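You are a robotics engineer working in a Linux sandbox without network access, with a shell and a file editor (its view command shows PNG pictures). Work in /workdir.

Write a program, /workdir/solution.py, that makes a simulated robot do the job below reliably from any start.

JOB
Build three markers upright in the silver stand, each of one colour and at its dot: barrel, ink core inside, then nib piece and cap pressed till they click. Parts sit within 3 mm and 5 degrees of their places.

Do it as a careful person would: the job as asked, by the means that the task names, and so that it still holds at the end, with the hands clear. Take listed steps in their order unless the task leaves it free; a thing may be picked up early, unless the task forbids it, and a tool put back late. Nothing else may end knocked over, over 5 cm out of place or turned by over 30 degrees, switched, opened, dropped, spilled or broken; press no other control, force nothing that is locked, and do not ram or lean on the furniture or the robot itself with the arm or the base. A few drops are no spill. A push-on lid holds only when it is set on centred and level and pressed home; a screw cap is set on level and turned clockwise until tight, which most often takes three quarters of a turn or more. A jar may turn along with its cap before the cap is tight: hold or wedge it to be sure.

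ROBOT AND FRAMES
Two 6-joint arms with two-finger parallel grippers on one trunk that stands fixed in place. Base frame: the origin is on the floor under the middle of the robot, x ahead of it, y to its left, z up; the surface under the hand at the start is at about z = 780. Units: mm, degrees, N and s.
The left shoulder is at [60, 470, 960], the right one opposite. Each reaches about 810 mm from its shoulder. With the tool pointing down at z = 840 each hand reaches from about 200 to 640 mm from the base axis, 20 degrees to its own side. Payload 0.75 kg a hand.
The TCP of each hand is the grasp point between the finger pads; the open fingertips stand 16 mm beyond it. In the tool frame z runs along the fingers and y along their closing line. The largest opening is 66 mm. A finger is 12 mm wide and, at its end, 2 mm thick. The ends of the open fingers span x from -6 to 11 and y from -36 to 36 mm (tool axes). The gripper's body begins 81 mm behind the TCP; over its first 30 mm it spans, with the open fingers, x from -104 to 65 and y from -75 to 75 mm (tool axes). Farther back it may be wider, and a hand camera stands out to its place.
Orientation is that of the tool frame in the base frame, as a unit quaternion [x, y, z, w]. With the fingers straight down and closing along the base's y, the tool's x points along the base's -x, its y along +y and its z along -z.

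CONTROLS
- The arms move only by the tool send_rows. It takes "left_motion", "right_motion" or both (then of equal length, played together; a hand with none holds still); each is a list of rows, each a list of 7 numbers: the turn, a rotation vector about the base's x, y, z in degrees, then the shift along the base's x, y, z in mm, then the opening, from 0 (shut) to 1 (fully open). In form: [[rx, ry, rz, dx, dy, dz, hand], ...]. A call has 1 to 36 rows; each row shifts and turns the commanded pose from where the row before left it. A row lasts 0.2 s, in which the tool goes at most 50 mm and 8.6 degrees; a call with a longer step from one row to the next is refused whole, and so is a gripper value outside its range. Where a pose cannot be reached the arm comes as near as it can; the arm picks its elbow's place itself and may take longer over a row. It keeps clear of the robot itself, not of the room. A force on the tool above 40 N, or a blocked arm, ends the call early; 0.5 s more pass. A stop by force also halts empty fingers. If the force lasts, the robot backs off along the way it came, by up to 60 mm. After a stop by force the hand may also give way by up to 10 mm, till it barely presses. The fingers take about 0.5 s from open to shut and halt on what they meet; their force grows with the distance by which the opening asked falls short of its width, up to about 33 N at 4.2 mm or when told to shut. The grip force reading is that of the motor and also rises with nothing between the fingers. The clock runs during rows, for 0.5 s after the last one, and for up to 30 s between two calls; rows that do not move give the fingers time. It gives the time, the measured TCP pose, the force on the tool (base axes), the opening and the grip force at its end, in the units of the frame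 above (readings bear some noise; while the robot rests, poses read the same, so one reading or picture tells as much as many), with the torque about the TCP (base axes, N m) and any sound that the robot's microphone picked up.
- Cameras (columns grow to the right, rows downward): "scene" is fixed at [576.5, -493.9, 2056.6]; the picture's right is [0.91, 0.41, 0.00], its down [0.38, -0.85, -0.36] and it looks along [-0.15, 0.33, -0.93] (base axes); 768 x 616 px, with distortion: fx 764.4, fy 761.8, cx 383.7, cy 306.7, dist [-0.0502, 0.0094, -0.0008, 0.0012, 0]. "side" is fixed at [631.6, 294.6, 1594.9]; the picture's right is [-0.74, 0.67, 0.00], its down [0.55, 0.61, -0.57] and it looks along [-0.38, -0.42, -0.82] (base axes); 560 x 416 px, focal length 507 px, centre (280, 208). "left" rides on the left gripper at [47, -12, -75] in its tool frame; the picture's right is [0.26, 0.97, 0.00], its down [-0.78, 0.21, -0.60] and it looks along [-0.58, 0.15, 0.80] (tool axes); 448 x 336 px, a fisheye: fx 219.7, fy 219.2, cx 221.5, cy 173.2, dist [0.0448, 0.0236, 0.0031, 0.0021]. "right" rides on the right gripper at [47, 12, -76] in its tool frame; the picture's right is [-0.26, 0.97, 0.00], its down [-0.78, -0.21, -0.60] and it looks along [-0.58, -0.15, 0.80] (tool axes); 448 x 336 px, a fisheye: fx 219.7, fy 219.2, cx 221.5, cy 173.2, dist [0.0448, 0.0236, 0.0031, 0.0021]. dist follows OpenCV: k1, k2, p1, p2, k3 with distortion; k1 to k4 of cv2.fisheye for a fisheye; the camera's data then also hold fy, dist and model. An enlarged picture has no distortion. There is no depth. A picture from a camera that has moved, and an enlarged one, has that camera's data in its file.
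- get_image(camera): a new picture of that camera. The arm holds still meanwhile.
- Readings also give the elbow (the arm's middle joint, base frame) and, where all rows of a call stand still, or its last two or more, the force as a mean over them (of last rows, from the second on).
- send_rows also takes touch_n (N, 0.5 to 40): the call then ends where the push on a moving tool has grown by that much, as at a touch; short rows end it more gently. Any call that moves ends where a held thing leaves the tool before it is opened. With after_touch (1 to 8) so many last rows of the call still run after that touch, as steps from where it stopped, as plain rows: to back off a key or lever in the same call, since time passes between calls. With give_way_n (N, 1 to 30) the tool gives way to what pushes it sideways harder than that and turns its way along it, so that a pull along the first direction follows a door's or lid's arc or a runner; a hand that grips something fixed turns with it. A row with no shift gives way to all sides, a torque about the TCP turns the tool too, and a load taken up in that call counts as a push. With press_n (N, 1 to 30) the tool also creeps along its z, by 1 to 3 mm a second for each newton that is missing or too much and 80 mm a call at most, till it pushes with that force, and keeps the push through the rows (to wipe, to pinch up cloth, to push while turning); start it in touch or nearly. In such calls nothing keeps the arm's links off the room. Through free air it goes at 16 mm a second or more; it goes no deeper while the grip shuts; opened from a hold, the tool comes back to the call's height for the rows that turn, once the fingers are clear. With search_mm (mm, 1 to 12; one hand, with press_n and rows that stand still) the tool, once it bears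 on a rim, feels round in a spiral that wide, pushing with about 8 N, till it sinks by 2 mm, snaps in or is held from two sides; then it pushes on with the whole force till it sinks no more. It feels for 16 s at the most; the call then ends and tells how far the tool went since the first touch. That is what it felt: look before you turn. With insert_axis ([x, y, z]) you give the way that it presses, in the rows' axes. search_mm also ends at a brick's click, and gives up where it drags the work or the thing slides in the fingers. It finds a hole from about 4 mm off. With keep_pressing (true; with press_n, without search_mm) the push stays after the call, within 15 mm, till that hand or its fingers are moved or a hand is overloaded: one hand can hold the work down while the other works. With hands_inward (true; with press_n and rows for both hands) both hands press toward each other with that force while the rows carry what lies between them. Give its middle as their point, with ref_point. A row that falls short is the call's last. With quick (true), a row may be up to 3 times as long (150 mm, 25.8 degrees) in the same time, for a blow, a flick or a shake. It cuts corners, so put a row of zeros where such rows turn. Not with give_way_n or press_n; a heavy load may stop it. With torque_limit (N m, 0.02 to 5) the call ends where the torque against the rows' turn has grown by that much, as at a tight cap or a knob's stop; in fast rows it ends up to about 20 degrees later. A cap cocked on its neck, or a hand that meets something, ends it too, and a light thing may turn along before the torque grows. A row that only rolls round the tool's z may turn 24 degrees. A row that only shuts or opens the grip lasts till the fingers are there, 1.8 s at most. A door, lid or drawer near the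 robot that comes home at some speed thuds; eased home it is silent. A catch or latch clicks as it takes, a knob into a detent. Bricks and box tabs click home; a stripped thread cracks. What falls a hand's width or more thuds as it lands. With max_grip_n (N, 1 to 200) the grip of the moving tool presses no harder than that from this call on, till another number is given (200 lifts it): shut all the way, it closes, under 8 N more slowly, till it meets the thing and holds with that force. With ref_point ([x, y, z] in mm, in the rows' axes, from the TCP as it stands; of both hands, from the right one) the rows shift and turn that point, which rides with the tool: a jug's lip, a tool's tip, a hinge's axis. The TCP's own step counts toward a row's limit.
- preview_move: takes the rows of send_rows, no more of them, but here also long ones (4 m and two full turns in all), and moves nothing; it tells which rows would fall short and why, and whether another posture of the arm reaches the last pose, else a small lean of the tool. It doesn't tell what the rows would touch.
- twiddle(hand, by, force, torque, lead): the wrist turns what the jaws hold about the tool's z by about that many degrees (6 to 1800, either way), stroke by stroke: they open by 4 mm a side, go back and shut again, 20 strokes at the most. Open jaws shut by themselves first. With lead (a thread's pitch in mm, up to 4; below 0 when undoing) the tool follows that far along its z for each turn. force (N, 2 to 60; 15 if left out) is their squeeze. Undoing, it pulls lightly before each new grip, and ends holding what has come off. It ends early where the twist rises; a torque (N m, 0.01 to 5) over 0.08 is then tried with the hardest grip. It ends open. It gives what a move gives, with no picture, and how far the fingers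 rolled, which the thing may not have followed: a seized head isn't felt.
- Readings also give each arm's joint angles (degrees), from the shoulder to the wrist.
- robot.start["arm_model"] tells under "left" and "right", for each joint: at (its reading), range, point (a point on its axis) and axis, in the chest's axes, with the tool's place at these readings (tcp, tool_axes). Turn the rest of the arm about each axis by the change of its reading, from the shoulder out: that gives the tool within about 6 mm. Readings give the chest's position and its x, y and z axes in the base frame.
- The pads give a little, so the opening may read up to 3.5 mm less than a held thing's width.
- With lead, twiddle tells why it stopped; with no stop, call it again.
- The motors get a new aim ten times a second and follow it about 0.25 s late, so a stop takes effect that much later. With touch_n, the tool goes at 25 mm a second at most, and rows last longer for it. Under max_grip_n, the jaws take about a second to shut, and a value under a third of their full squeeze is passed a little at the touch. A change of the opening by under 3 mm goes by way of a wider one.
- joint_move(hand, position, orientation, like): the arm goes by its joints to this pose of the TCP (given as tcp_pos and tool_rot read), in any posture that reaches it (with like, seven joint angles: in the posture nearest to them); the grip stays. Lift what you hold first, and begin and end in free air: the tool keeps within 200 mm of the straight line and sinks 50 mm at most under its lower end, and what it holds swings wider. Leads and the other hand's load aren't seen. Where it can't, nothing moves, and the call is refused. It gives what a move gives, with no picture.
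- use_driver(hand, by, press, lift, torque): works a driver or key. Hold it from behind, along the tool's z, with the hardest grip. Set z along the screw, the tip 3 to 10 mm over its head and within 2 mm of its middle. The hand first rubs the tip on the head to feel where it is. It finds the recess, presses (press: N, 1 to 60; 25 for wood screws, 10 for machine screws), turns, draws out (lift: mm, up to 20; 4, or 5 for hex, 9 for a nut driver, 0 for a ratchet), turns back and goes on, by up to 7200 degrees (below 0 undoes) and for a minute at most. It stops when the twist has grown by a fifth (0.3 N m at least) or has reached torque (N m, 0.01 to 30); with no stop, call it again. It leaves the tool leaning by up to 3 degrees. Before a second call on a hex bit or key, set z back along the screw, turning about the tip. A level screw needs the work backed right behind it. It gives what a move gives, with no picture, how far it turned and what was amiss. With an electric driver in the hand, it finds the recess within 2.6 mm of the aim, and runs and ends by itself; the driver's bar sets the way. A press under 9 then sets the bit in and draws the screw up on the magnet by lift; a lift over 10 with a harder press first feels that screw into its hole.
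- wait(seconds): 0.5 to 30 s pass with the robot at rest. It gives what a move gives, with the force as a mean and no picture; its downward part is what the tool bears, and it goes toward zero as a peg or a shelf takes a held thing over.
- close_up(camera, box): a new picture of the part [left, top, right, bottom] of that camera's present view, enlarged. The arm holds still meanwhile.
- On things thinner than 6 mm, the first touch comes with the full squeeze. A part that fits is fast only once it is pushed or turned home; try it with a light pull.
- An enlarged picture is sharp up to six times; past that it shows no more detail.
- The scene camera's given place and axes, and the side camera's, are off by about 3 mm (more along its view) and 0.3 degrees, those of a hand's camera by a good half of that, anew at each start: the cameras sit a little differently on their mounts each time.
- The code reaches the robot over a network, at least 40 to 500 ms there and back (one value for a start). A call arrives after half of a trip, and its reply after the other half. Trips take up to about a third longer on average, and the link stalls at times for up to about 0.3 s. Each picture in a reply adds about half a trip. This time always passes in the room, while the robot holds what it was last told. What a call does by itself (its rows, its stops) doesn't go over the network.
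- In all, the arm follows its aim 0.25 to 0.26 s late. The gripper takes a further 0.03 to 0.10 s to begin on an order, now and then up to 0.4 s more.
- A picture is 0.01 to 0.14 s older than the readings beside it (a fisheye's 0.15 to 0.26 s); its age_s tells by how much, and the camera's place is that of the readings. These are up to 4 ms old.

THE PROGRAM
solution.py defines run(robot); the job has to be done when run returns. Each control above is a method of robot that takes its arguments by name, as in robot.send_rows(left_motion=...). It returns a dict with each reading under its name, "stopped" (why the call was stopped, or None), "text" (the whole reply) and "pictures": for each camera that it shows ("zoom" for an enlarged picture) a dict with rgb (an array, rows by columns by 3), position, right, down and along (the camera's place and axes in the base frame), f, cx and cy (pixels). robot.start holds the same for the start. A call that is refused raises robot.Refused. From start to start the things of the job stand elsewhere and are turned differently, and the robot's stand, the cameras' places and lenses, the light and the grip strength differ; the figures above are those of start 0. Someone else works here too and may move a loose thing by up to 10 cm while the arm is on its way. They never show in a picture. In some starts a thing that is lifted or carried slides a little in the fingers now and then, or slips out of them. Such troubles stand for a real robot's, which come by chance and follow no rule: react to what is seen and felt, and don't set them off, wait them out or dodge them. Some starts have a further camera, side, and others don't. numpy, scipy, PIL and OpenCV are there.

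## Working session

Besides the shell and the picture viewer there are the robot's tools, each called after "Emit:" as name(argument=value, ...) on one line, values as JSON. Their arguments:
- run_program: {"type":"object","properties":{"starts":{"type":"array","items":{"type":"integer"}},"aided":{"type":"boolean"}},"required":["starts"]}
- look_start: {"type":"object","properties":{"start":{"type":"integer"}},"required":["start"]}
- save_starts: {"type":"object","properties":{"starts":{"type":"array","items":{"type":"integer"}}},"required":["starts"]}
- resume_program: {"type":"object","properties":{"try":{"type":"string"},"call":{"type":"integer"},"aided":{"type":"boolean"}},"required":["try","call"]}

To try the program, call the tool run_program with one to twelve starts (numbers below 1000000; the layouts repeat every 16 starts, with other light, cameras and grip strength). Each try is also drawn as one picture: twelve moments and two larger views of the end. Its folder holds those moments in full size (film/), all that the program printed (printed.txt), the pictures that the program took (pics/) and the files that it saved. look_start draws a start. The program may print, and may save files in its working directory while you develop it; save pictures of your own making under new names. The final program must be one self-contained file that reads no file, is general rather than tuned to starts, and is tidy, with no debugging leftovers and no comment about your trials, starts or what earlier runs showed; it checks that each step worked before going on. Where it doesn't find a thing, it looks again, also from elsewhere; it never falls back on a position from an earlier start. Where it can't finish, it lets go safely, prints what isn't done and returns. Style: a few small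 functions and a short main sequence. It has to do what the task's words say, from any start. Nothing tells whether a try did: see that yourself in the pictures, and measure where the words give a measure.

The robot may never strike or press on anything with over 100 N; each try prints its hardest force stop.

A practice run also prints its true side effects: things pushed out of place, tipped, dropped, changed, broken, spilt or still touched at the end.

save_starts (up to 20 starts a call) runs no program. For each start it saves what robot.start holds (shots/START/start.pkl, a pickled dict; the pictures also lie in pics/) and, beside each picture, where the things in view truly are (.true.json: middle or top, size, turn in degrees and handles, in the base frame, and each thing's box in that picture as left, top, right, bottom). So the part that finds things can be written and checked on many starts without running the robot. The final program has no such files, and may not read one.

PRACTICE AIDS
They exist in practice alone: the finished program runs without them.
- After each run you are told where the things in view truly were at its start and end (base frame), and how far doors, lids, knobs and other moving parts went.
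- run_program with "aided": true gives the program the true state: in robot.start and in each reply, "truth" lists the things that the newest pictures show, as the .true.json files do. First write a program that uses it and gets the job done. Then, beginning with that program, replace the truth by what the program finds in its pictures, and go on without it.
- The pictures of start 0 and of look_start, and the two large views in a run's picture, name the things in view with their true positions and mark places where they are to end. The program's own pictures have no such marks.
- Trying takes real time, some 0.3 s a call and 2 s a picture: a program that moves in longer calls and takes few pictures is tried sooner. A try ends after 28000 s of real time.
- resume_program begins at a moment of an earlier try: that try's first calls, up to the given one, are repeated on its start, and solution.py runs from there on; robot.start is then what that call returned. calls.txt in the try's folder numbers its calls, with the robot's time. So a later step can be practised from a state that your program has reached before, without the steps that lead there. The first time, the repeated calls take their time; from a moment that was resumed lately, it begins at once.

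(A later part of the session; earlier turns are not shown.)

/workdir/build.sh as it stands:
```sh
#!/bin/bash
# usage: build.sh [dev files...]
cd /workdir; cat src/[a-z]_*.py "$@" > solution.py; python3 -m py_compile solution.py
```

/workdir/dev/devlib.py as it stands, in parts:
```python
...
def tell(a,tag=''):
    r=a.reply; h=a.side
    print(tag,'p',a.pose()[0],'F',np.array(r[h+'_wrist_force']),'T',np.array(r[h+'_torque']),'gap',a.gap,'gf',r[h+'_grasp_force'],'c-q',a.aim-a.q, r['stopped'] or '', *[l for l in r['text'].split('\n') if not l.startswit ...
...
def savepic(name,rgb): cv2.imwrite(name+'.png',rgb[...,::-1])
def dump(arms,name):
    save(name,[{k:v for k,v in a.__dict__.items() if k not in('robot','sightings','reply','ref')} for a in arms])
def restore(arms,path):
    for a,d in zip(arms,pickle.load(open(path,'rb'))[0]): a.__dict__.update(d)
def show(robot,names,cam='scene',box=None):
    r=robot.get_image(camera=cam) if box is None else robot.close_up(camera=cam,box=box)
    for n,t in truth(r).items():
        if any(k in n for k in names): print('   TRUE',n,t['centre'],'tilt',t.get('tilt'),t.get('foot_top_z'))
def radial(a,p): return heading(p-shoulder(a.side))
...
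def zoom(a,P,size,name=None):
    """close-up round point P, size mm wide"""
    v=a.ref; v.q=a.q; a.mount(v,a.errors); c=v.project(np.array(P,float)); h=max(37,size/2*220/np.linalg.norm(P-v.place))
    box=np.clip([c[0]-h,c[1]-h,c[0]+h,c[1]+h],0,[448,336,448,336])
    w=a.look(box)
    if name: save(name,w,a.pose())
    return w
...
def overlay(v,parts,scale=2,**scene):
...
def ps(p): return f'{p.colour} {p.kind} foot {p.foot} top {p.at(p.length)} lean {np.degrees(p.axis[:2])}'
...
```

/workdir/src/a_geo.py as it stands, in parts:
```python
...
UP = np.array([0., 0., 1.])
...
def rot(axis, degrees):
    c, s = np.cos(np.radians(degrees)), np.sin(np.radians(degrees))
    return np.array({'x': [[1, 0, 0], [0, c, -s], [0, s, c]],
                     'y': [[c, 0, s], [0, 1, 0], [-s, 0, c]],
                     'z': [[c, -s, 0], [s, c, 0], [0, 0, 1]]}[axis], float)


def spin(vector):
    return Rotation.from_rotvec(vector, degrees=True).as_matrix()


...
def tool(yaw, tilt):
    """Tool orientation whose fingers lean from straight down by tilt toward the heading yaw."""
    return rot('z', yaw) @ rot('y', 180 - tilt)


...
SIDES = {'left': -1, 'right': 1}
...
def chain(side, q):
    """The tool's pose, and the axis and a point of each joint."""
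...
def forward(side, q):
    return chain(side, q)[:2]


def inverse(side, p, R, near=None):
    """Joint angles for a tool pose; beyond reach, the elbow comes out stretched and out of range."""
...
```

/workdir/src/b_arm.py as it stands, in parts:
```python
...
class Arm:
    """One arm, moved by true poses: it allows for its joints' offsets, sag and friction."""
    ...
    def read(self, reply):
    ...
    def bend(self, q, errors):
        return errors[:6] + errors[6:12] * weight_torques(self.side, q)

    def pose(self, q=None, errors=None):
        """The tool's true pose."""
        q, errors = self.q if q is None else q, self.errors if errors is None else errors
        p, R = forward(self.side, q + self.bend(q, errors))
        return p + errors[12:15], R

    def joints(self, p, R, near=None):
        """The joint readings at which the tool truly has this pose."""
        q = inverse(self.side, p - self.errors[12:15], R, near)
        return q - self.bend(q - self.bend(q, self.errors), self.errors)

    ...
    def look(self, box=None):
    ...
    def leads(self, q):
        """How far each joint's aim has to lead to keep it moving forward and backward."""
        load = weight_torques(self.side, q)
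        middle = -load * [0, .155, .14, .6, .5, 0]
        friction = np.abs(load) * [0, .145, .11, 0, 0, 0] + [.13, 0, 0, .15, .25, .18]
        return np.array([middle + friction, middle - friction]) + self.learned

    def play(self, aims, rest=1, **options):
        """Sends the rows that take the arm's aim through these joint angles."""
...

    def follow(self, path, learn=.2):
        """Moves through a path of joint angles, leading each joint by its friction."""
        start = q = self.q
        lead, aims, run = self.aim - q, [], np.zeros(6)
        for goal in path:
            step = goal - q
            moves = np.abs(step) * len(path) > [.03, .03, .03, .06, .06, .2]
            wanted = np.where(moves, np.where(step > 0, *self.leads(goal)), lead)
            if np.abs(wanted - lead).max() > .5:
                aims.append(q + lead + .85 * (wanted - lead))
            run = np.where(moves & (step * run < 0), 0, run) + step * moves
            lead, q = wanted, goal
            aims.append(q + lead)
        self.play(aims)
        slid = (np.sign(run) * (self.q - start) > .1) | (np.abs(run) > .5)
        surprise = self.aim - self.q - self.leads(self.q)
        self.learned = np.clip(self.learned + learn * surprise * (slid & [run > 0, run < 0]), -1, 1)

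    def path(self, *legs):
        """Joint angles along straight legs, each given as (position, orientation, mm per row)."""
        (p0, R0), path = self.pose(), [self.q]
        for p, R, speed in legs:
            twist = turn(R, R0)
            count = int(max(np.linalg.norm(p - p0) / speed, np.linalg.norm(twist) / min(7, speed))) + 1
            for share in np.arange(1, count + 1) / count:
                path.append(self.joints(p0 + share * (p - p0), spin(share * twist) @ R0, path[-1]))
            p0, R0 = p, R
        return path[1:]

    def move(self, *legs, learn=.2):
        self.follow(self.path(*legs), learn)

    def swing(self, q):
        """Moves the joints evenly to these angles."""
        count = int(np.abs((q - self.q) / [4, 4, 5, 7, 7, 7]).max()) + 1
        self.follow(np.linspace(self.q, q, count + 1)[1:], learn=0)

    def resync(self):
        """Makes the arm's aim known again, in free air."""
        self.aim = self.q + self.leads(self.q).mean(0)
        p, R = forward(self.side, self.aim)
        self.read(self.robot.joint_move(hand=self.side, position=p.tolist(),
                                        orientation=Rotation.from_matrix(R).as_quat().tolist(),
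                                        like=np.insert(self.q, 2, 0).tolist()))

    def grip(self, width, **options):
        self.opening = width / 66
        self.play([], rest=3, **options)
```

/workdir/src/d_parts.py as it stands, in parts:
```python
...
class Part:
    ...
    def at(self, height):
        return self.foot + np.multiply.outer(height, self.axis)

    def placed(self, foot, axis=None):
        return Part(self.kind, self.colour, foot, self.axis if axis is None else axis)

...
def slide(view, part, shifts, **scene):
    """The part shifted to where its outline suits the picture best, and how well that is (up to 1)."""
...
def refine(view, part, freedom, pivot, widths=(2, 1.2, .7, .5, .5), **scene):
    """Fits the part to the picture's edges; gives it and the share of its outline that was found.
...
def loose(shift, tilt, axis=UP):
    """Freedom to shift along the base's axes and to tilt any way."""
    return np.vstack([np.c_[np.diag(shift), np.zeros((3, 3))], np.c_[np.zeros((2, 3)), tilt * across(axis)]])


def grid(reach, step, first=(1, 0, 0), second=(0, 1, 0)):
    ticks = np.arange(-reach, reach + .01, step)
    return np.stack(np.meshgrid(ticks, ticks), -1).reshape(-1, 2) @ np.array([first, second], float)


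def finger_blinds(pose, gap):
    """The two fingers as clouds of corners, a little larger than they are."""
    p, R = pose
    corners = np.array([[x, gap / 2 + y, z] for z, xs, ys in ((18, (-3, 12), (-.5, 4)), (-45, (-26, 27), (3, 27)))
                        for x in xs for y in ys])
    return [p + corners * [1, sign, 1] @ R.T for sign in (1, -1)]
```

Emit:
resume_program(try="014_start14", call=59)

```text
start 14: the program ran to its end; ended at 153 s after 37 calls; force stops 0; side effects: refill blue barrel is still touched; picture: runs/017_start14/film.png
truly, at the start (base frame, mm): red marker barrel middle [505.0, 170.0, 841.0], turned -90.0 degrees; red ink core middle [505.0, -222.0, 830.0], turned -90.0 degrees; purple marker barrel middle [505.0, 222.0, 841.0], turned -90.0 degrees; purple ink core middle [505.0, -118.0, 830.0], turned -90.0 degrees; blue marker barrel middle [505.0, 118.0, 841.0], turned -90.0 degrees; blue ink core middle [505.0, -170.0, 830.0], turned -90.0 degrees; red nib piece middle [375.0, 273.0, 798.0], turned 95.0 degrees; red marker cap middle [401.0, -57.0, 808.0], turned -42.0 degrees; purple nib piece middle [412.0, 63.0, 809.0], turned 11.0 degrees; purple marker cap middle [341.0, -139.0, 798.0], turned 33.0 degrees; blue nib piece middle [446.0, 160.0, 809.0], turned -58.0 degrees; blue marker cap middle [432.0, -205.0, 808.0], turned -148.0 degrees; marker stand middle [465.0, 0.0, 808.0], turned -90.0 degrees; marker parts board middle [450.0, 0.0, 796.0], turned -90.0 degrees; dark green fine tip cap middle [659.0, 222.0, 787.0], turned 54.0 degrees; light green marker middle [676.0, -96.0, 790.0], turned 157.0 degrees
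truly, at the end (base frame, mm): red marker barrel middle [505.0, 170.0, 841.0], turned -90.0 degrees; red ink core middle [505.0, -222.0, 830.0], turned -90.0 degrees; purple marker barrel middle [505.0, 222.0, 841.0], turned -90.0 degrees; purple ink core middle [505.0, -118.0, 830.0], turned -90.0 degrees; blue marker barrel middle [473.0, -56.0, 902.0], turned -104.0 degrees; blue ink core middle [505.0, -170.0, 830.0], turned -90.0 degrees; red nib piece middle [375.0, 273.0, 798.0], turned 95.0 degrees; red marker cap middle [401.0, -57.0, 808.0], turned -42.0 degrees; purple nib piece middle [412.0, 63.0, 809.0], turned 11.0 degrees; purple marker cap middle [341.0, -139.0, 798.0], turned 33.0 degrees; blue nib piece middle [446.0, 160.0, 809.0], turned -58.0 degrees; blue marker cap middle [432.0, -205.0, 808.0], turned -148.0 degrees; marker stand middle [465.0, 0.0, 808.0], turned -90.0 degrees; marker parts board middle [450.0, 0.0, 796.0], turned -90.0 degrees; light green marker middle [676.0, -96.0, 790.0], turned 157.0 degrees; grid paper pad middle [696.0, -8.0, 782.0], turned -92.0 degrees
0.01  0.01 -0.95 -0.13  0.37 -0.02] [ 0.74 -0.2   2.3 ] [ 0.06 -0.13 -0.03]
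pitch [51.8 49.7 39.2  0.  59.8  2.5] [ 0.01  0.01 -0.95 -0.13  0.37 -0.02] [ 0.74 -0.2   2.3 ] [ 0.06 -0.13 -0.03]
pitch [51.8 49.7 39.2  0.  59.8  2.5] [ 0.01  0.01 -0.95 -0.13  0.37 -0.02] [ 0.74 -0.2   2.3 ] [ 0.06 -0.13 -0.03]
pitch [51.8 49.7 39.3  0.  59.8  2.5] [ 0.01  0.02 -0.82 -0.13  0.37 -0.01] [ 0.31 -0.25  1.3 ] [ 0.05 -0.1   0.01]
pitch [51.8 49.7 39.7  0.  59.6  2.5] [ 0.    0.02 -0.39 -0.12  0.21 -0.01] [-0.48 -0.13 -1.5 ] [-0.    0.25 -0.  ]
pitch [51.8 49.7 39.8  0.  59.6  2.5] [-0.   -0.   -0.33 -0.12  0.18 -0.01] [-0.56 -0.07 -1.6 ] [-0.    0.25 -0.  ]
pitch [51.8 49.7 39.8  0.  59.6  2.5] [-0.01  0.01 -0.33 -0.12  0.17 -0.01] [-0.5   0.01 -1.7 ] [-0.    0.25 -0.  ]
pitch [51.8 49.7 39.8  0.  59.6  2.5] [-0.    0.01 -0.32 -0.12  0.18 -0.01] [-0.56 -0.07 -1.8 ] [-0.    0.25 -0.  ]
pitch [51.8 49.7 39.9  0.  59.5  2.5] [-0.   -0.02 -0.23 -0.12  0.09 -0.01] [-0.56 -0.07 -1.9 ] [-0.    0.25 -0.  ]
pitch [51.8 49.7 40.4  0.  59.2  2.5] [-0.   -0.02  0.28 -0.13 -0.2   0.  ] [-1.2  -0.07 -4.9 ] [0.03 0.42 0.06]
pitch [51.8 49.7 40.5  0.  59.2  2.5] [-0.   -0.03  0.33 -0.13 -0.25  0.  ] [-1.2  -0.07 -5.1 ] [0.03 0.42 0.06]
pitch [51.8 49.7 40.5  0.  59.2  2.5] [-0.   -0.05  0.35 -0.13 -0.23  0.  ] [-1.34 -0.09 -5.1 ] [0.03 0.42 0.06]
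pitch [51.8 49.6 41.   0.2 59.1  2.5] [ 0.01 -0.08  0.87  0.07 -0.31 -0.07] [-2.62 -0.74 -8.2 ] [-0.16  0.94 -0.21]
pitch [51.8 49.6 40.9  0.2 59.2  2.5] [ 0.01 -0.07  0.77  0.08 -0.24  0.  ] [-2.54 -0.8  -7.7 ] [-0.18  0.84  0.05]
j1    [51.8 49.6 40.9  0.2 59.2  2.5] [-0.01 -0.1   0.74  0.08 -0.24  0.  ] [-2.42 -0.64 -7.2 ] [-0.18  0.84  0.05]
j1    [51.8 49.6 40.6  0.2 59.4  2.5] [-0.   -0.09  0.46  0.09 -0.04 -0.01] [-2.2  -0.69 -5.7 ] [-0.22  0.67 -0.01]
j1    [51.8 49.6 40.6  0.2 59.4  2.5] [-0.   -0.1   0.44  0.08 -0.05 -0.04] [-2.06 -0.67 -5.4 ] [-0.19  0.68 -0.11]
j1    [51.8 49.6 40.5  0.2 59.4  2.5] [-0.01 -0.11  0.4   0.07  0.02 -0.04] [-2.21 -0.55 -5.1 ] [-0.19  0.68 -0.11]
j1    [51.8 49.6 40.5  0.2 59.4  2.5] [-0.01 -0.13  0.38  0.08  0.01 -0.04] [-2.13 -0.61 -4.8 ] [-0.19  0.68 -0.11]
j1    [51.8 49.6 40.5  0.2 59.4  2.5] [-0.01 -0.12  0.34  0.1  -0.05 -0.01] [-1.78 -0.64 -4.5 ] [-0.27  0.52 -0.02]
j1    [51.8 49.6 40.4  0.2 59.4  2.5] [-0.01 -0.1   0.27  0.1  -0.02 -0.01] [-1.7 -0.7 -4.3] [-0.27  0.52 -0.02]
j1    [51.8 49.6 40.4  0.2 59.4  2.5] [-0.   -0.14  0.25  0.1  -0.02 -0.01] [-1.62 -0.76 -3.7 ] [-0.27  0.52 -0.02]
```

```bash
cd /workdir; cat runs/017_start14/printed.txt | head -14
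```

```text
still [51.8 49.7 39.5  0.  59.6  2.5] [-0.01 -0.02 -0.62 -0.12  0.21 -0.01] [ 0.22 -0.05  0.6 ] [0. 0. 0.]
still [51.8 49.7 39.5  0.  59.6  2.5] [-0.   -0.02 -0.63 -0.12  0.2  -0.01] [ 0.3  -0.11  0.8 ] [0. 0. 0.]
still [51.8 49.7 39.4  0.  59.6  2.5] [-0.   -0.   -0.71 -0.12  0.22 -0.01] [ 0.44 -0.09  1.  ] [0. 0. 0.]
still [51.8 49.7 39.4  0.  59.7  2.5] [ 0.01 -0.02 -0.74 -0.14  0.28 -0.02] [ 0.38 -0.17  1.4 ] [ 0.06 -0.13 -0.03]
still [51.8 49.7 39.4  0.  59.7  2.5] [ 0.01 -0.03 -0.76 -0.13  0.27 -0.02] [ 0.45 -0.23  1.6 ] [ 0.06 -0.13 -0.03]
still [51.8 49.7 39.4  0.  59.7  2.5] [ 0.01 -0.04 -0.76 -0.13  0.27 -0.02] [ 0.45 -0.23  1.7 ] [ 0.06 -0.13 -0.03]
still [51.8 49.7 39.3  0.  59.7  2.5] [ 0.01 -0.01 -0.83 -0.13  0.29 -0.02] [ 0.6  -0.21  1.8 ] [ 0.06 -0.13 -0.03]
still [51.8 49.7 39.3  0.  59.7  2.5] [ 0.01 -0.01 -0.83 -0.13  0.29 -0.02] [ 0.6  -0.21  1.9 ] [ 0.06 -0.13 -0.03]
wait  [51.8 49.7 39.3  0.  59.7  2.5] [ 0.01 -0.02 -0.84 -0.14  0.29 -0.02] [ 0.66 -0.14  2.  ] [ 0.06 -0.13 -0.03]
wait  [51.8 49.7 39.2  0.  59.7  2.5] [ 0.01  0.   -0.9  -0.14  0.33 -0.02] [ 0.66 -0.14  2.1 ] [ 0.06 -0.13 -0.03]
wait  [51.8 49.7 39.2  0.  59.7  2.5] [ 0.01 -0.01 -0.9  -0.14  0.33 -0.02] [ 0.66 -0.14  2.2 ] [ 0.06 -0.13 -0.03]
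wait  [51.8 49.7 39.2  0.  59.8  2.5] [ 0.01  0.01 -0.95 -0.13  0.37 -0.02] [ 0.74 -0.2   2.3 ] [ 0.06 -0.13 -0.03]
pitch [51.8 49.7 39.2  0.  59.8  2.5] [ 0.01  0.01 -0.95 -0.13  0.37 -0.02] [ 0.74 -0.2   2.3 ] [ 0.06 -0.13 -0.03]
pitch [51.8 49.7 39.2  0.  59.8  2.5] [ 0.01  0.01 -0.95 -0.13  0.37 -0.02] [ 0.74 -0.2   2.3 ] [ 0.06 -0.13 -0.03]
```

```bash
cd /workdir; cat > dev/e11.py <<'E'
def run(robot):
    arms=L,Rr=[Arm(robot,h) for h in SIDES]; restore(arms,'/workdir/runs/012_start14/arms.pkl')
    for a in arms: a.read(robot.start)
    a=L; a.opening=0; a.resync()
    def jm(c):
        p,R=forward(a.side,c); a.aim=c
        a.read(robot.joint_move(hand=a.side,position=p.tolist(),orientation=Rotation.from_matrix(R).as_quat().tolist(),like=np.insert(c,2,0).tolist()))
    p,R=a.pose(); out={}
    for tilt in (30,50):
        a.move((p+50*UP,R,5),(p+35*UP,tool(radial(a,p),tilt),3))
        for name,f in (('jm',jm),('rows',lambda c:a.play([c]))):
            q0=a.q; jm(a.q+a.leads(a.q).mean(0)); a.read(robot.wait(seconds=30)); q0=a.q; c0=a.aim; log=[]; t=a.reply['t']
            for d in [[0,0,0,0,.08,0]]*10+[[0,0,-.12,0,0,0]]*10+[[.05,0,0,0,0,0]]*8:
                f(a.aim+d); log.append(np.r_[a.aim-c0,a.q-q0])
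            print(name,tilt,q0,'c-q',c0-q0,a.leads(q0).mean(0),a.reply['t']-t); log=np.array(log)
            for j in (0,1,2,3,4): print(' ',j,' '.join(f'{100*x:3.0f}' for x in log[:,6+j]))
E
./build.sh dev/devlib.py dev/e11.py
```

```text
(no output)
```

Emit:
resume_program(try="014_start14", call=59)

```text
start 14: the program ran to its end; ended at 355 s after 123 calls; force stops 0; side effects: refill blue barrel is still touched; picture: runs/018_start14/film.png
truly, at the start (base frame, mm): red marker barrel middle [505.0, 170.0, 841.0], turned -90.0 degrees; red ink core middle [505.0, -222.0, 830.0], turned -90.0 degrees; purple marker barrel middle [505.0, 222.0, 841.0], turned -90.0 degrees; purple ink core middle [505.0, -118.0, 830.0], turned -90.0 degrees; blue marker barrel middle [505.0, 118.0, 841.0], turned -90.0 degrees; blue ink core middle [505.0, -170.0, 830.0], turned -90.0 degrees; red nib piece middle [375.0, 273.0, 798.0], turned 95.0 degrees; red marker cap middle [401.0, -57.0, 808.0], turned -42.0 degrees; purple nib piece middle [412.0, 63.0, 809.0], turned 11.0 degrees; purple marker cap middle [341.0, -139.0, 798.0], turned 33.0 degrees; blue nib piece middle [446.0, 160.0, 809.0], turned -58.0 degrees; blue marker cap middle [432.0, -205.0, 808.0], turned -148.0 degrees; marker stand middle [465.0, 0.0, 808.0], turned -90.0 degrees; marker parts board middle [450.0, 0.0, 796.0], turned -90.0 degrees; dark green fine tip cap middle [659.0, 222.0, 787.0], turned 54.0 degrees; light green marker middle [676.0, -96.0, 790.0], turned 157.0 degrees
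truly, at the end (base frame, mm): red marker barrel middle [505.0, 170.0, 841.0], turned -90.0 degrees; red ink core middle [505.0, -222.0, 830.0], turned -90.0 degrees; purple marker barrel middle [505.0, 222.0, 841.0], turned -90.0 degrees; purple ink core middle [505.0, -118.0, 830.0], turned -90.0 degrees; blue marker barrel middle [480.0, -76.0, 944.0], turned -105.0 degrees; blue ink core middle [505.0, -170.0, 830.0], turned -90.0 degrees; red nib piece middle [375.0, 273.0, 798.0], turned 95.0 degrees; red marker cap middle [401.0, -57.0, 808.0], turned -42.0 degrees; purple nib piece middle [412.0, 63.0, 809.0], turned 11.0 degrees; purple marker cap middle [341.0, -139.0, 798.0], turned 33.0 degrees; blue nib piece middle [446.0, 160.0, 809.0], turned -58.0 degrees; blue marker cap middle [432.0, -205.0, 808.0], turned -148.0 degrees; marker stand middle [465.0, 0.0, 808.0], turned -90.0 degrees; marker parts board middle [450.0, 0.0, 796.0], turned -90.0 degrees; light green marker middle [676.0, -96.0, 790.0], turned 157.0 degrees; grid paper pad middle [696.0, -8.0, 782.0], turned -92.0 degrees
-102 -155 -180 -184 -228 -290 -283 -283 -283 -272 -265 -262 -269 -273
  3  -0 -14 -20 -20 -21 -20 -22 -22 -23 -23 -23 -23  -2  -2  -2   1 -10 -14 -13 -10 -12 -22 -22 -26 -26 -34 -37 -26
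  4  -1  -1  95  98  99 101  76  73 145 155 159 211  95  88 114 153 158 154 180 216 202 203 203 203 200 203 205 205
rows 30 [52.22 50.71 32.69 -0.39 65.58  2.52] c-q [-0.04 -1.41 -0.75  0.15  0.12 -0.01] [ 0.   -1.67 -0.64 -0.01 -0.17  0.  ] 30.400000000000006
  0   0   0   1   0   1   0   0  -1  -1  -2  -6  -6  -4  -9 -10 -11 -10 -10  -9 -10 -10 -10  -9   9   9  10  27  34
  1   1   0  -1  -0  -2  -2  -2   1   5   3   1   2   6   5   4   8   9   8   9  12  12  12  13  16  18  16  16  18
  2  -1  -1   1  -0   1   2 -61 -68 -29 -23 -63 -148 -158 -170 -171 -120 -121 -191 -202 -210 -228 -245 -253 -252 -251 -242 -221 -221
  3   0   0  29  29  29  32  30  30  29  30  29  35  30  37  37  28  21  22  20  20  20  18  16   2   2   1  -9  -9
  4  -1  -1   1  21  23  24  99 102  78  76  96 151 160 164 163  91  90 128 148 150 170 173 175 171 171 169 151 151
jm 50 [51.82 36.78 68.28  0.31 24.68  2.61] c-q [-0.02 -1.42 -0.09 -0.1  -0.41 -0.1 ] [ 0.   -1.55 -0.62 -0.   -0.22  0.  ] 24.600000000000023
  0  -0  -1  -1  -2  -4  -4  -4  -5  -5  -5  -6  -7  -5  -5  -5  -4  -4  -4  -5  -4  -4  -4   5   5   5  14  15  24
  1   0  -2  -2  -2  -1  -1  -1  -2  -2  -1   1   1  -1  -3  -4  -5  -3  -3  -6   1   2  -5  -5  -4  -5  -4  -4  -2
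  2  -0   6  10  12  16  16  18  21  22  22  19  19  18  -7 -16 -16 -37 -40 -62 -108 -118 -118 -119 -118 -118 -117 -119 -122
  3   1   8   7   7   9   9   9   9   9  10  10  11  11  10 -31 -60 -42 -31 -21 -20 -28 -27 -49  29  -0 -20 -20 -42
  4   0  -2  -6  -6  -2  -2  -1  -1  -1   1   8  17  46  81  72  61  60  58  83 109 118 121 120  99 100  99  97  96
rows 50 [52.04 36.62 66.62 -0.1  25.88  2.6 ] c-q [ 0.02 -1.41 -0.18 -0.02 -0.46  0.1 ] [ 0.   -1.55 -0.62 -0.01 -0.22  0.  ] 30.30000000000001
  0   0  -1   0   1   1   1   2   2   1   2   2   2   3   3   3   6   3   4   5   5   4   4  14  17  26  39  40  53
  1   0  -2  -1  -1   2   1   2   1   2   1   1   1   1  -0  -0   0  -2  -3  -2  -4  -6  -6  -6  -4  -2  -7  -7  -5
  2   0   1   1   2  -3  -3  -4   3   9  13  14  14   8   5  -4  -8 -19 -43 -53 -78 -77 -77 -78 -83 -85 -83 -85 -89
  3   0  -0  -7  -8 -18 -18 -21 -21 -20 -20 -20 -20 -22 -22 -20 -22 -21 -22 -20  -9  -9 -21 -41 -41 -60 -77 -80 -99
  4   0   1   1   4  18  19  21  18  22  18  19  19  41  48  69  49  52  50  61  64  45  46  44  42  40  42  40  42
```

```bash
cd /workdir; cat runs/018_start14/printed.txt | head -12
```

```text
jm 30 [51.82 50.87 35.3   0.03 63.82  2.51] c-q [ 0.04 -1.37 -1.05 -0.05  0.42  0.02] [ 0.   -1.67 -0.64 -0.01 -0.16  0.  ] 24.700000000000017
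  0   0  -0  -1  -1  -0  -0   3   3   4   4   2   5   5   5   2   4   2   4   3   3   3   5   6  17  18  29  36  37
  1  -2  -2  -4  -4  -3  -3  -2  -3  -2   1   2   1   2   2   3   2   3   2   5   5   7   8   8   8   6   6   8  11
  2   2   2 -82 -89 -92 -91 -35 -27 -80 -93 -99 -168 -62 -60 -102 -155 -180 -184 -228 -290 -283 -283 -283 -272 -265 -262 -269 -273
  3  -0 -14 -20 -20 -21 -20 -22 -22 -23 -23 -23 -23  -2  -2  -2   1 -10 -14 -13 -10 -12 -22 -22 -26 -26 -34 -37 -26
  4  -1  -1  95  98  99 101  76  73 145 155 159 211  95  88 114 153 158 154 180 216 202 203 203 203 200 203 205 205
rows 30 [52.22 50.71 32.69 -0.39 65.58  2.52] c-q [-0.04 -1.41 -0.75  0.15  0.12 -0.01] [ 0.   -1.67 -0.64 -0.01 -0.17  0.  ] 30.400000000000006
  0   0   0   1   0   1   0   0  -1  -1  -2  -6  -6  -4  -9 -10 -11 -10 -10  -9 -10 -10 -10  -9   9   9  10  27  34
  1   1   0  -1  -0  -2  -2  -2   1   5   3   1   2   6   5   4   8   9   8   9  12  12  12  13  16  18  16  16  18
  2  -1  -1   1  -0   1   2 -61 -68 -29 -23 -63 -148 -158 -170 -171 -120 -121 -191 -202 -210 -228 -245 -253 -252 -251 -242 -221 -221
  3   0   0  29  29  29  32  30  30  29  30  29  35  30  37  37  28  21  22  20  20  20  18  16   2   2   1  -9  -9
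  4  -1  -1   1  21  23  24  99 102  78  76  96 151 160 164 163  91  90 128 148 150 170 173 175 171 171 169 151 151
```

```bash
cd /workdir; cat > dev/e11.py <<'E'
def run(robot):
    arms=L,Rr=[Arm(robot,h) for h in SIDES]; restore(arms,'/workdir/runs/012_start14/arms.pkl')
    for a in arms: a.read(robot.start)
    a=L; a.opening=0; a.resync()
    p,R=a.pose(); a.move((p+50*UP,R,5)); c0=a.aim; p0,R0=forward('left',c0); D=np.array([1.5,4.5,-3,2,-2,2]); rad=rot('z',radial(a,p))
    def go(name,cs,n=4):
        log=[]
        for c in cs:
            a.play([c-D]+[c-D]+list(c-D*np.linspace(1,0,n+1)[1:,None]),rest=1); log.append(a.q-c)
        print(name)
        for j in range(6): print(' ',j,' '.join(f'{100*x:4.0f}' for x in np.array(log)[:,j]))
    go('same',[c0]*6)
    go('pitch',[c0+[0,0,0,0,.08*k,0] for k in range(16)])
    go('radial',[inverse('left',p0-rad@[.25*k,0,0],R0) for k in range(16)])
    go('pitch slow',[c0+[0,0,0,0,.08*k,0] for k in range(16)],12)
E
./build.sh dev/devlib.py dev/e11.py
```

```text
(no output)
```

Emit:
resume_program(try="014_start14", call=59)

```text
start 14: the program ran to its end; ended at 252 s after 56 calls; force stops 0; side effects: refill blue barrel is still touched; picture: runs/019_start14/film.png
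truly, at the start (base frame, mm): red marker barrel middle [505.0, 170.0, 841.0], turned -90.0 degrees; red ink core middle [505.0, -222.0, 830.0], turned -90.0 degrees; purple marker barrel middle [505.0, 222.0, 841.0], turned -90.0 degrees; purple ink core middle [505.0, -118.0, 830.0], turned -90.0 degrees; blue marker barrel middle [505.0, 118.0, 841.0], turned -90.0 degrees; blue ink core middle [505.0, -170.0, 830.0], turned -90.0 degrees; red nib piece middle [375.0, 273.0, 798.0], turned 95.0 degrees; red marker cap middle [401.0, -57.0, 808.0], turned -42.0 degrees; purple nib piece middle [412.0, 63.0, 809.0], turned 11.0 degrees; purple marker cap middle [341.0, -139.0, 798.0], turned 33.0 degrees; blue nib piece middle [446.0, 160.0, 809.0], turned -58.0 degrees; blue marker cap middle [432.0, -205.0, 808.0], turned -148.0 degrees; marker stand middle [465.0, 0.0, 808.0], turned -90.0 degrees; marker parts board middle [450.0, 0.0, 796.0], turned -90.0 degrees; dark green fine tip cap middle [659.0, 222.0, 787.0], turned 54.0 degrees; light green marker middle [676.0, -96.0, 790.0], turned 157.0 degrees
truly, at the end (base frame, mm): red marker barrel middle [505.0, 170.0, 841.0], turned -90.0 degrees; red ink core middle [505.0, -222.0, 830.0], turned -90.0 degrees; purple marker barrel middle [505.0, 222.0, 841.0], turned -90.0 degrees; purple ink core middle [505.0, -118.0, 830.0], turned -90.0 degrees; blue marker barrel middle [471.0, -50.0, 932.0], turned -81.0 degrees; blue ink core middle [505.0, -170.0, 830.0], turned -90.0 degrees; red nib piece middle [375.0, 273.0, 798.0], turned 95.0 degrees; red marker cap middle [401.0, -57.0, 808.0], turned -42.0 degrees; purple nib piece middle [412.0, 63.0, 809.0], turned 11.0 degrees; purple marker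 cap middle [341.0, -139.0, 798.0], turned 33.0 degrees; blue nib piece middle [446.0, 160.0, 809.0], turned -58.0 degrees; blue marker cap middle [432.0, -205.0, 808.0], turned -148.0 degrees; marker stand middle [465.0, 0.0, 808.0], turned -90.0 degrees; marker parts board middle [450.0, 0.0, 796.0], turned -90.0 degrees; light green marker middle [676.0, -96.0, 790.0], turned 157.0 degrees; grid paper pad middle [696.0, -8.0, 782.0], turned -92.0 degrees
same
  0  -12  -13  -10  -19  -12  -14
  1   63  126   72   -5   25  -33
  2   37  -65   39  163  118  240
  3  -19   -7  -47  -16  -16  -16
  4   55  119   38  -61  -16  -84
  5  -15   -7    1   -8  -15  -15
pitch
  0   -6   -9  -19  -29  -18  -23  -16  -14  -29  -26  -19  -28  -18  -20  -16  -12
  1  -14    1   18  -38  -29  -10  -26  -14   16  -16  -79  -44  -25  -76  -27  -78
  2  189  166  127  217  140  178  215  186   95  165  302  236  209  268  193  285
  3  -20  -33   -6    6  -24  -18  -27  -38   12   -7  -35   12  -28  -15  -17  -19
  4  -34  -12   23  -69  -33   -2  -25  -24   -3  -19  -60  -27  -31  -49  -12  -87
  5    4    6  -26  -34  -25  -23   -6   -5  -37  -17   -4  -36   -5  -35  -27   -5
radial
  0  -33  -21  -17  -28  -19  -14  -32  -23  -33  -27  -12  -15  -33  -29  -24   -7
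  1  -40  -72  -90 -125  -99 -117  -73  -92  -86  -85  -74  -83  -94  -80  -20  -36
  2  226  278  315  400  375  372  304  343  300  306  289  306  351  310  191  204
  3   14  -17  -36  -26  -35  -21  -28  -39  -15  -12  -38  -35    2  -16  -17  -35
  4  -41  -37  -61 -129 -100 -155  -67 -102  -50  -55  -60  -69 -109  -77   -2  -18
  5  -36  -16   -7  -19   -7  -17  -33   -5  -23  -14    5   -5  -46  -36  -16    7
pitch slow
  0  -12  -23   -6  -17  -14  -17   -8  -11   -3   -4   -2   -6    1  -10   -6   -9
  1  -68  -22  -70  -33  -48  -51   -4   26  -42   -1  -50   17  -56   28   94   17
  2  228  165  268  217  213  195  136   89  209  127  169  129  225   81  -62  107
  3  -25   -9  -46  -21  -47  -18  -36  -39  -37  -57  -45  -58  -55   -7  -34  -29
  4  -55  -33  -59  -21  -71  -52    5   31  -14   29  -18    7  -34   23  123    2
  5    3  -26    2  -19    3  -17    7   -8    8   17   15   13   12  -15    3   -4
```

```bash
cd /workdir
python3 - <<'E'
s=open('src/b_arm.py').read()
a=s.index("    def follow(self"); b=s.index("    def path(self")
s=s[:a]+'''    def follow(self, path, learn=.15):
        """Moves through a path of joint angles, leading each joint by its friction, and lets the joints rest."""
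        start = q = self.q
        lead, aims, run = self.leads(q).mean(0), [], np.zeros(6)
        for goal in path:
            step = goal - q
            moves = np.abs(step) * len(path) > [.01, .03, .03, .05, .05, .2]
            wanted = np.where(moves, np.where(step > 0, *self.leads(goal)), lead)
            if np.abs(wanted - lead).max() > .5:
                aims.append(q + lead + .85 * (wanted - lead))
            run = np.where(moves & (step * run < 0), 0, run) + step * moves
            lead, q = wanted, goal
            aims.append(q + lead)
        self.play(aims + [aims[-1]] * 2 + [q + self.leads(q).mean(0)], rest=0)
        slid = (np.sign(run) * (self.q - start) > .1) | (np.abs(run) > .5)
        ways = np.array([run > 0, run < 0]) & slid
        surprise = ((aims[-1] - self.q - self.leads(self.q)) * ways).sum(0)
        self.learned = np.clip(self.learned + learn * surprise * (1 + ways) / 1.5, -1, 1)

'''+s[b:]
s=s.replace("def move(self, *legs, learn=.2)","def move(self, *legs, learn=.15)")
s=s.replace('''    def resync(self):''','''    def place_of(self, point):
        p, R = self.pose()
        return p + R @ point

    def motions(self, point):
        """How a point of the tool frame shifts for a degree of each joint."""
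        _, _, axes, points = chain(self.side, self.q + self.bend(self.q, self.errors))
        return np.radians(np.cross(axes, self.place_of(point) - self.errors[12:15] - points))

    def resync(self):''')
open('src/b_arm.py','w').write(s)
E
cat > src/f_handle.py <<'E'

# ---------------------------------------------------------------- handling

PAD = np.array([3.5, 0, 8])  # the middle between the pads, in the tool frame


def line_up(arm, point, goal, R, heights, tolerance):
    """Brings a point of the tool above the goal, so that lowering the shoulder alone would take it there."""
    for _ in range(30):
        motions, gap = arm.motions(point), goal - arm.place_of(point)
        fall = motions[1] / motions[1, 2]
        miss = (gap - gap[2] * fall)[:2]
        if not heights[0] < -gap[2] < heights[1] or np.linalg.norm(miss) > 4:
            p = goal + np.mean(heights) * fall - R @ point
            arm.move((p, R, 4))
        elif np.linalg.norm(miss) < tolerance:
            return True
        else:
            effects = (motions - motions[:, 2:] * fall)[:, :2]
            options = [(np.linalg.lstsq(effects[[0, j]].T, miss, rcond=None)[0], j, weight)
                       for j, weight in ((2, 4), (3, 1.3), (4, 1))]
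            angles, joint, _ = min(options, key=lambda option: abs(option[0][1]) * option[2])
            step = np.zeros(6)
            step[[0, joint]] = angles
            step[np.linalg.norm(step[:, None] * effects, axis=1) < .6 * tolerance] = 0
            arm.follow([arm.q + .8 * step])
    return False


def lower(arm, point, height):
    """Lowers a point of the tool to a height by the shoulder alone; gives how far above it the point stayed."""
    step = np.eye(6)[1] * (height - arm.place_of(point)[2]) / arm.motions(point)[1, 2]
    arm.follow([arm.q + share * step for share in (1 / 3, 2 / 3, 1)], learn=0)
    return arm.place_of(point)[2] - height

E
cat > dev/e12.py <<'E'
def hold(a,part):
    p,R=a.pose(); a.held=part.placed(R.T@(part.foot-p),R.T@part.axis)
def held(a):
    p,R=a.pose(); return a.held.placed(p+R@a.held.foot,R@a.held.axis)
N=[0]
def snap(a,P,size):
    N[0]+=1; return zoom(a,P,size,'v%02d'%N[0])
def pick(a,part,height,tilt,floor,size):
    P=part.at(height); R=tool(radial(a,P),tilt); p=P-R@PAD
    a.opening=.5; a.swing(a.joints(np.r_[(p-40*R[:,2])[:2],960],R)); a.move((p+45*UP,R,20),(p+25*UP,R,8))
    v=snap(a,part.at(part.length*.6),size); sc=dict(blinds=finger_blinds(a.pose(),a.gap),floor=floor)
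    f,s=slide(v,part,grid(8,1),**sc); f,q=refine(v,f,loose([2,2,1],1),height,**sc); print('seen',ps(f),s,q)
    savepic('o%02d'%N[0],overlay(v,[f],**sc)[...,::-1])
    n=a.calls; ok=line_up(a,PAD,f.at(height),R,(2,7),.7); r=lower(a,PAD,f.at(height)[2]); print('line up',ok,a.calls-n,a.place_of(PAD)-f.at(height),a.q)
    a.grip(0); tell(a,'grip'); hold(a,f); p,R=a.pose()
    a.move((p+30*UP,R,5),(np.r_[p[:2],975],R,20))
def see_held(a,v,others=()):
    h=held(a); p,R=a.pose(); sc=dict(blinds=finger_blinds(a.pose(),a.gap),others=others); pivot=(a.place_of(PAD)-h.foot)@h.axis
    f,s=slide(v,h,grid(5,1,R[:,0],R[:,2]),**sc)
    F=np.r_[np.c_[R.T*[[2],[1],[2]],np.zeros((3,3))],np.c_[np.zeros((2,3)),[4*R[:,1],1*np.cross(R[:,1],h.axis)]]]
    f,q=refine(v,f,F,pivot,**sc); hold(a,f); print('held',ps(f),round(s,2),round(q,2),'change',f.foot-h.foot,'in tool',a.held.at(pivot)); return f
def upright(a,R):
    ax=R@a.held.axis; return spin(np.degrees(np.cross(ax,UP)))@R
def put(a,goal,tilt,target,size,depth,off=(0,0)):
    R=upright(a,tool(radial(a,goal),tilt)); p=goal+10*UP+14*R[:,1]-R@a.held.foot
    if held(a).foot[2]<goal[2]+20 or np.linalg.norm((a.pose()[0]-p)[:2])>40: a.move((np.r_[a.pose()[0][:2],p[2]+40],a.pose()[1],20),(p+40*UP,R,30))
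    a.move((p,R,8))
    v=snap(a,goal+7*R[:,1]+size/8*UP,size); h=see_held(a,v,[target] if target else [])
    sc=dict(blinds=finger_blinds(a.pose(),a.gap))
    if target:
        t,s=slide(v,target,grid(5,1),others=[h],**sc); t,q=refine(v,t,loose([2,2,1.5],1.5),t.length,others=[h],**sc); print('target',ps(t),round(s,2),round(q,2)); goal=t.at(t.length)
    savepic('o%02d'%N[0],overlay(v,[h]+([t] if target else []),**sc)[...,::-1])
    R=upright(a,R); n=a.calls; goal=goal+rot('z',radial(a,goal))@[*off,0]
    ok=line_up(a,a.held.foot,goal,R,(2,7),.3); print('line up',ok,a.calls-n,held(a).foot-goal,a.q)
    r=lower(a,a.held.foot,goal[2]-depth); tell(a,'lowered'); print('   at',rot('z',-radial(a,goal))@(held(a).foot-goal))
    return goal,R,held(a).foot[2]<goal[2]-2.5
def start(robot,path='/workdir/runs/012_start14/arms.pkl'):
    arms=[Arm(robot,h) for h in SIDES]; restore(arms,path)
    for a in arms:
        a.read(robot.start); a.ref=a.look(); a.calls=0
        if isinstance(a.__dict__.get('held'),dict): d=a.held; a.held=Part(d['kind'],d['colour'],d['foot'],d['axis'])
    old=Arm.play
    def play(s,*x,**k): s.calls+=1; old(s,*x,**k)
    Arm.play=play
    return arms
def finish(arms):
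    for a in arms:
        if 'held' in a.__dict__: a.held=a.held.__dict__
    dump(arms,'arms')
def park(a):
    p,R=a.pose(); a.move((np.r_[p[:2],max(p[2],1000)],R,20)); a.swing(inverse(a.side,np.array([300,-430.*SIDES[a.side],1080]),tool(0,0)))
E
cat > dev/e12a.py <<'E'
def run(robot):
    arms=L,Rr=start(robot); a=L
    pick(a,Part('barrel','blue',[505,118,791]),80,45,818,100)
    H=np.array([473,-55,825.])
    for off in ((0,0),(.8,0),(0,.8),(-.8,0),(0,-1.2),(1.2,0),(-1.2,0),(0,0)):
        goal,R,ok=put(a,H,45,None,90,5,off); print('== OFF',off,ok)
        if off!=(0,0) or N[0]<4: p,R=a.pose(); a.move((p+25*UP,R,5))
    for d in (15,25,29,32,35,38):
        a.move((goal-d*UP-R@a.held.foot,R,3),learn=0); tell(a,f'depth {d}'); print('   at',held(a).foot-goal)
    a.grip(30); p,R=a.pose(); a.move((p+40*UP,R,8)); park(a); show(robot,['blue marker b'])
    finish(arms)
E
./build.sh dev/devlib.py dev/e12.py dev/e12a.py
```

```text
(no output)
```

Emit:
resume_program(try="012_start14", call=34, aided=true)

```text
start 14: the program ran to its end; ended at 297 s after 127 calls; force stops 0; side effects: none; picture: runs/020_start14/film.png
truly, at the start (base frame, mm): red marker barrel middle [505.0, 170.0, 841.0], turned -90.0 degrees; red ink core middle [505.0, -222.0, 830.0], turned -90.0 degrees; purple marker barrel middle [505.0, 222.0, 841.0], turned -90.0 degrees; purple ink core middle [505.0, -118.0, 830.0], turned -90.0 degrees; blue marker barrel middle [505.0, 118.0, 841.0], turned -90.0 degrees; blue ink core middle [505.0, -170.0, 830.0], turned -90.0 degrees; red nib piece middle [375.0, 273.0, 798.0], turned 95.0 degrees; red marker cap middle [401.0, -57.0, 808.0], turned -42.0 degrees; purple nib piece middle [412.0, 63.0, 809.0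], turned 11.0 degrees; purple marker cap middle [341.0, -139.0, 798.0], turned 33.0 degrees; blue nib piece middle [446.0, 160.0, 809.0], turned -58.0 degrees; blue marker cap middle [432.0, -205.0, 808.0], turned -148.0 degrees; marker stand middle [465.0, 0.0, 808.0], turned -90.0 degrees; marker parts board middle [450.0, 0.0, 796.0], turned -90.0 degrees; dark green fine tip cap middle [659.0, 222.0, 787.0], turned 54.0 degrees; light green marker middle [676.0, -96.0, 790.0], turned 157.0 degrees
truly, at the end (base frame, mm): red marker barrel middle [505.0, 170.0, 841.0], turned -91.0 degrees; red ink core middle [505.0, -222.0, 830.0], turned -90.0 degrees; purple marker barrel middle [505.0, 222.0, 841.0], turned -90.0 degrees; purple ink core middle [505.0, -118.0, 830.0], turned -90.0 degrees; blue marker barrel middle [473.0, -55.0, 847.0], turned -101.0 degrees; blue ink core middle [505.0, -170.0, 830.0], turned -90.0 degrees; red nib piece middle [375.0, 273.0, 798.0], turned 95.0 degrees; red marker cap middle [401.0, -57.0, 808.0], turned -42.0 degrees; purple nib piece middle [412.0, 63.0, 809.0], turned 11.0 degrees; purple marker cap middle [341.0, -139.0, 798.0], turned 33.0 degrees; blue nib piece middle [446.0, 160.0, 809.0], turned -58.0 degrees; blue marker cap middle [432.0, -205.0, 808.0], turned -148.0 degrees; spray button middle [630.0, 575.0, 892.0], slid to -0.0 (shut 0.0, open 6.0); stamp scrubber middle [625.0, 440.0, 786.0], turned -88.0 degrees; stamp cleaner spray middle [630.0, 575.0, 830.0], turned -90.0 degrees
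truly, parts that move: spray button slides from 0 (shut) to 6 (open) mm: -0 at the start, -0 to -0 on the way, -0 at the end
5] [51.88 41.11 65.4   0.09 30.08  2.7 ]
lowered p [471.89 -54.49 912.57] F [0.4 0.3 1.1] T [-0.02 -0.01  0.  ] gap 12.0 gf 33.3 c-q [ 0.01 -1.36 -0.4   0.13 -0.04 -0.1 ] 
   at [ 0.73 -0.4   0.05]
== OFF (0, -1.2) False
held blue barrel foot [481.89 -45.36 835.39] top [481.95 -45.84 935.39] lean [ 0.04 -0.28] 0.72 0.72 change [-0.04  0.5   0.07] in tool [ 4.29 -0.59  7.15]
line up True 3 [ 0.69 -1.17  6.11] [51.87 41.4  64.68 -0.09 30.39  2.62]
lowered p [473.74 -54.85 912.77] F [ 1.5 -1.5  1.3] T [ 0.19  0.   -0.03] gap 12.0 gf 32.5 c-q [ 0.08 -1.18 -0.66 -0.    0.12  0.23] 
   at [0.65 0.35 0.31]
== OFF (1.2, 0) False
held blue barrel foot [482.71 -48.45 834.77] top [482.79 -47.99 934.77] lean [0.04 0.26] 0.77 0.71 change [ 0.43 -0.86 -0.23] in tool [ 3.99 -0.69  7.84]
line up True 5 [ 0.56 -0.68  5.07] [51.96 40.76 65.92 -0.93 30.    3.89]
lowered p [471.73 -52.13 912.07] F [ 1.2  0.4 -0.4] T [-0.21 -0.17 -0.01] gap 12.0 gf 32.7 c-q [-0.04 -1.24 -0.67  0.17  0.08 -0.04] 
   at [ 0.28  0.22 -0.63]
== OFF (-1.2, 0) False
held blue barrel foot [481.93 -46.47 835.28] top [481.92 -46.51 935.28] lean [-0.01 -0.02] 0.72 0.72 change [-0.39  0.62  0.14] in tool [ 4.33 -0.65  7.03]
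line up True 8 [ 0.52 -0.55  3.9 ] [51.75 41.41 64.89  0.23 30.6   2.63]
lowered p [472.85 -52.96 911.26] F [-2.2  3.6 -1.5] T [-0.14 -0.09  0.03] gap 12.0 gf 33.1 c-q [-0.02 -1.2  -0.68 -0.1  -0.3   0.34] 
   at [-0.99  0.36 -1.3 ]
== OFF (0, 0) False
depth 15 p [472.29 -53.3  897.22] F [-0.2 -0.9 -1.9] T [-0.1  -0.1   0.01] gap 12.0 gf 33.0 c-q [-0.1  -1.63 -0.52  0.21 -0.34 -0.17] 
   at [ -0.31   0.12 -15.34]
depth 25 p [472.5  -52.14 885.79] F [-1.4  2.3 -2.2] T [-0.28 -0.19  0.03] gap 12.0 gf 33.0 c-q [-0.03 -1.56 -0.99  0.22  0.14 -0.06] 
   at [  0.07   1.25 -26.76]
depth 29 p [472.44 -53.1  886.08] F [ 0.8 -0.2  2.4] T [0.27 0.08 0.  ] gap 12.0 gf 32.8 c-q [-0.12 -1.29 -0.74  0.54 -0.15 -0.55] 
   at [  0.18  -0.02 -26.47]
depth 32 p [473.71 -53.85 884.89] F [-2.3  3.3  0.8] T [-0.08  0.   -0.02] gap 11.7 gf 33.0 c-q [-0.03 -1.28 -0.62  0.22  0.17 -0.26] 
   at [  1.77  -1.41 -27.63]
depth 35 p [473.79 -54.32 884.81] F [-0.4  1.5  2.3] T [-0.2  -0.23  0.  ] gap 11.7 gf 32.9 c-q [-0.04 -1.04 -0.62  0.15  0.22  0.16] 
   at [  2.38  -2.02 -27.71]
depth 38 p [473.72 -54.36 884.81] F [-2.5  4.   2.3] T [-0.25 -0.24  0.01] gap 11.7 gf 32.8 c-q [-0.03 -0.75 -0.6   0.02  0.03  0.24] 
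   at [  2.33  -2.26 -27.7 ]
   TRUE blue marker barrel [473.0, -55.0, 847.0] tilt 0 [797.0, 897.0]
```

```bash
cd /workdir; head -26 runs/020_start14/printed.txt | cut -c1-200
```

```text
seen blue barrel foot [504.94 118.39 791.52] top [505.   117.8  891.52] lean [ 0.03 -0.34] 0.6680395312966557 0.5077720207253886
line up True 2 [-0.1  -0.66 -0.19] [ 38.5   26.22 101.01  -0.38   8.5    3.22]
grip p [502.71 119.43 879.7 ] F [0.3 0.5 0.3] T [0.02 0.04 0.  ] gap 12.1 gf 32.6 c-q [ 0.02 -1.29 -0.48 -0.24 -0.2   0.62] 
held blue barrel foot [484.26 -47.28 832.17] top [484.08 -48.   932.17] lean [-0.1  -0.42] 0.85 0.72 change [-0.21 -0.39 -0.32] in tool [ 3.8  -0.78  8.16]
line up True 25 [ 0.57 -0.34  3.41] [51.74 40.33 67.63  0.32 27.21  2.81]
lowered p [472.34 -51.86 909.02] F [ 0.3 -0.5 -0.4] T [-0.15 -0.03  0.02] gap 12.0 gf 32.8 c-q [-0.01 -1.73 -0.43  0.64 -0.11 -0.54] 
   at [-0.59  1.01 -4.49]
== OFF (0, 0) True
held blue barrel foot [482.44 -46.61 833.43] top [482.85 -46.43 933.43] lean [0.23 0.1 ] 0.82 0.77 change [-0.42 -0.63  0.26] in tool [ 3.37 -0.89  7.76]
line up True 8 [ 0.61 -1.04  5.25] [51.67 40.61 66.69  0.81 28.07  1.93]
lowered p [473.31 -52.73 911.6 ] F [-1.1  3.2 -0.6] T [-0.15 -0.07  0.01] gap 12.0 gf 33.3 c-q [-0.02 -1.45 -0.44  0.69 -0.2  -0.6 ] 
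   at [-0.19  0.67 -1.66]
== OFF (0.8, 0) False
held blue barrel foot [484.69 -45.7  835.36] top [484.15 -45.71 935.36] lean [-0.31 -0.01] 0.73 0.75 change [-0.13  0.46  0.24] in tool [ 3.88 -0.78  7.29]
line up True 6 [ 0.28 -0.57  4.49] [51.71 40.54 66.97  0.2  27.96  2.61]
lowered p [472.82 -52.52 907.62] F [ 0.4 -1.5 -1.5] T [-0.24 -0.08 -0.01] gap 12.0 gf 32.7 c-q [-0.01 -1.79 -0.44  0.3   0.02 -0.15] 
   at [-0.59 -0.15 -5.41]
== OFF (0, 0.8) True
held blue barrel foot [484.56 -46.18 835.03] top [484.49 -46.44 935.03] lean [-0.04 -0.15] 0.75 0.75 change [0.09 0.08 0.48] in tool [ 3.79 -0.79  7.04]
line up True 7 [ 0.08 -0.41  2.55] [51.72 40.56 67.35  0.72 27.67  1.91]
lowered p [471.73 -51.64 908.9 ] F [ 4.3 -5.1 -0.2] T [0.16 0.   0.02] gap 12.0 gf 32.8 c-q [ 0.07 -1.53 -0.64 -0.01  0.12  0.08] 
   at [-0.9   0.22 -3.64]
== OFF (-0.8, 0) True
held blue barrel foot [483.46 -45.82 832.06] top [483.21 -44.72 932.06] lean [-0.14  0.63] 0.8 0.77 change [ 0.72 -1.28  0.06] in tool [ 4.02 -0.7   7.41]
line up True 12 [ 0.54 -0.77  4.85] [51.88 41.11 65.4   0.09 30.08  2.7 ]
lowered p [471.89 -54.49 912.57] F [0.4 0.3 1.1] T [-0.02 -0.01  0.  ] gap 12.0 gf 33.3 c-q [ 0.01 -1.36 -0.4   0.13 -0.04 -0.1 ] 
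```

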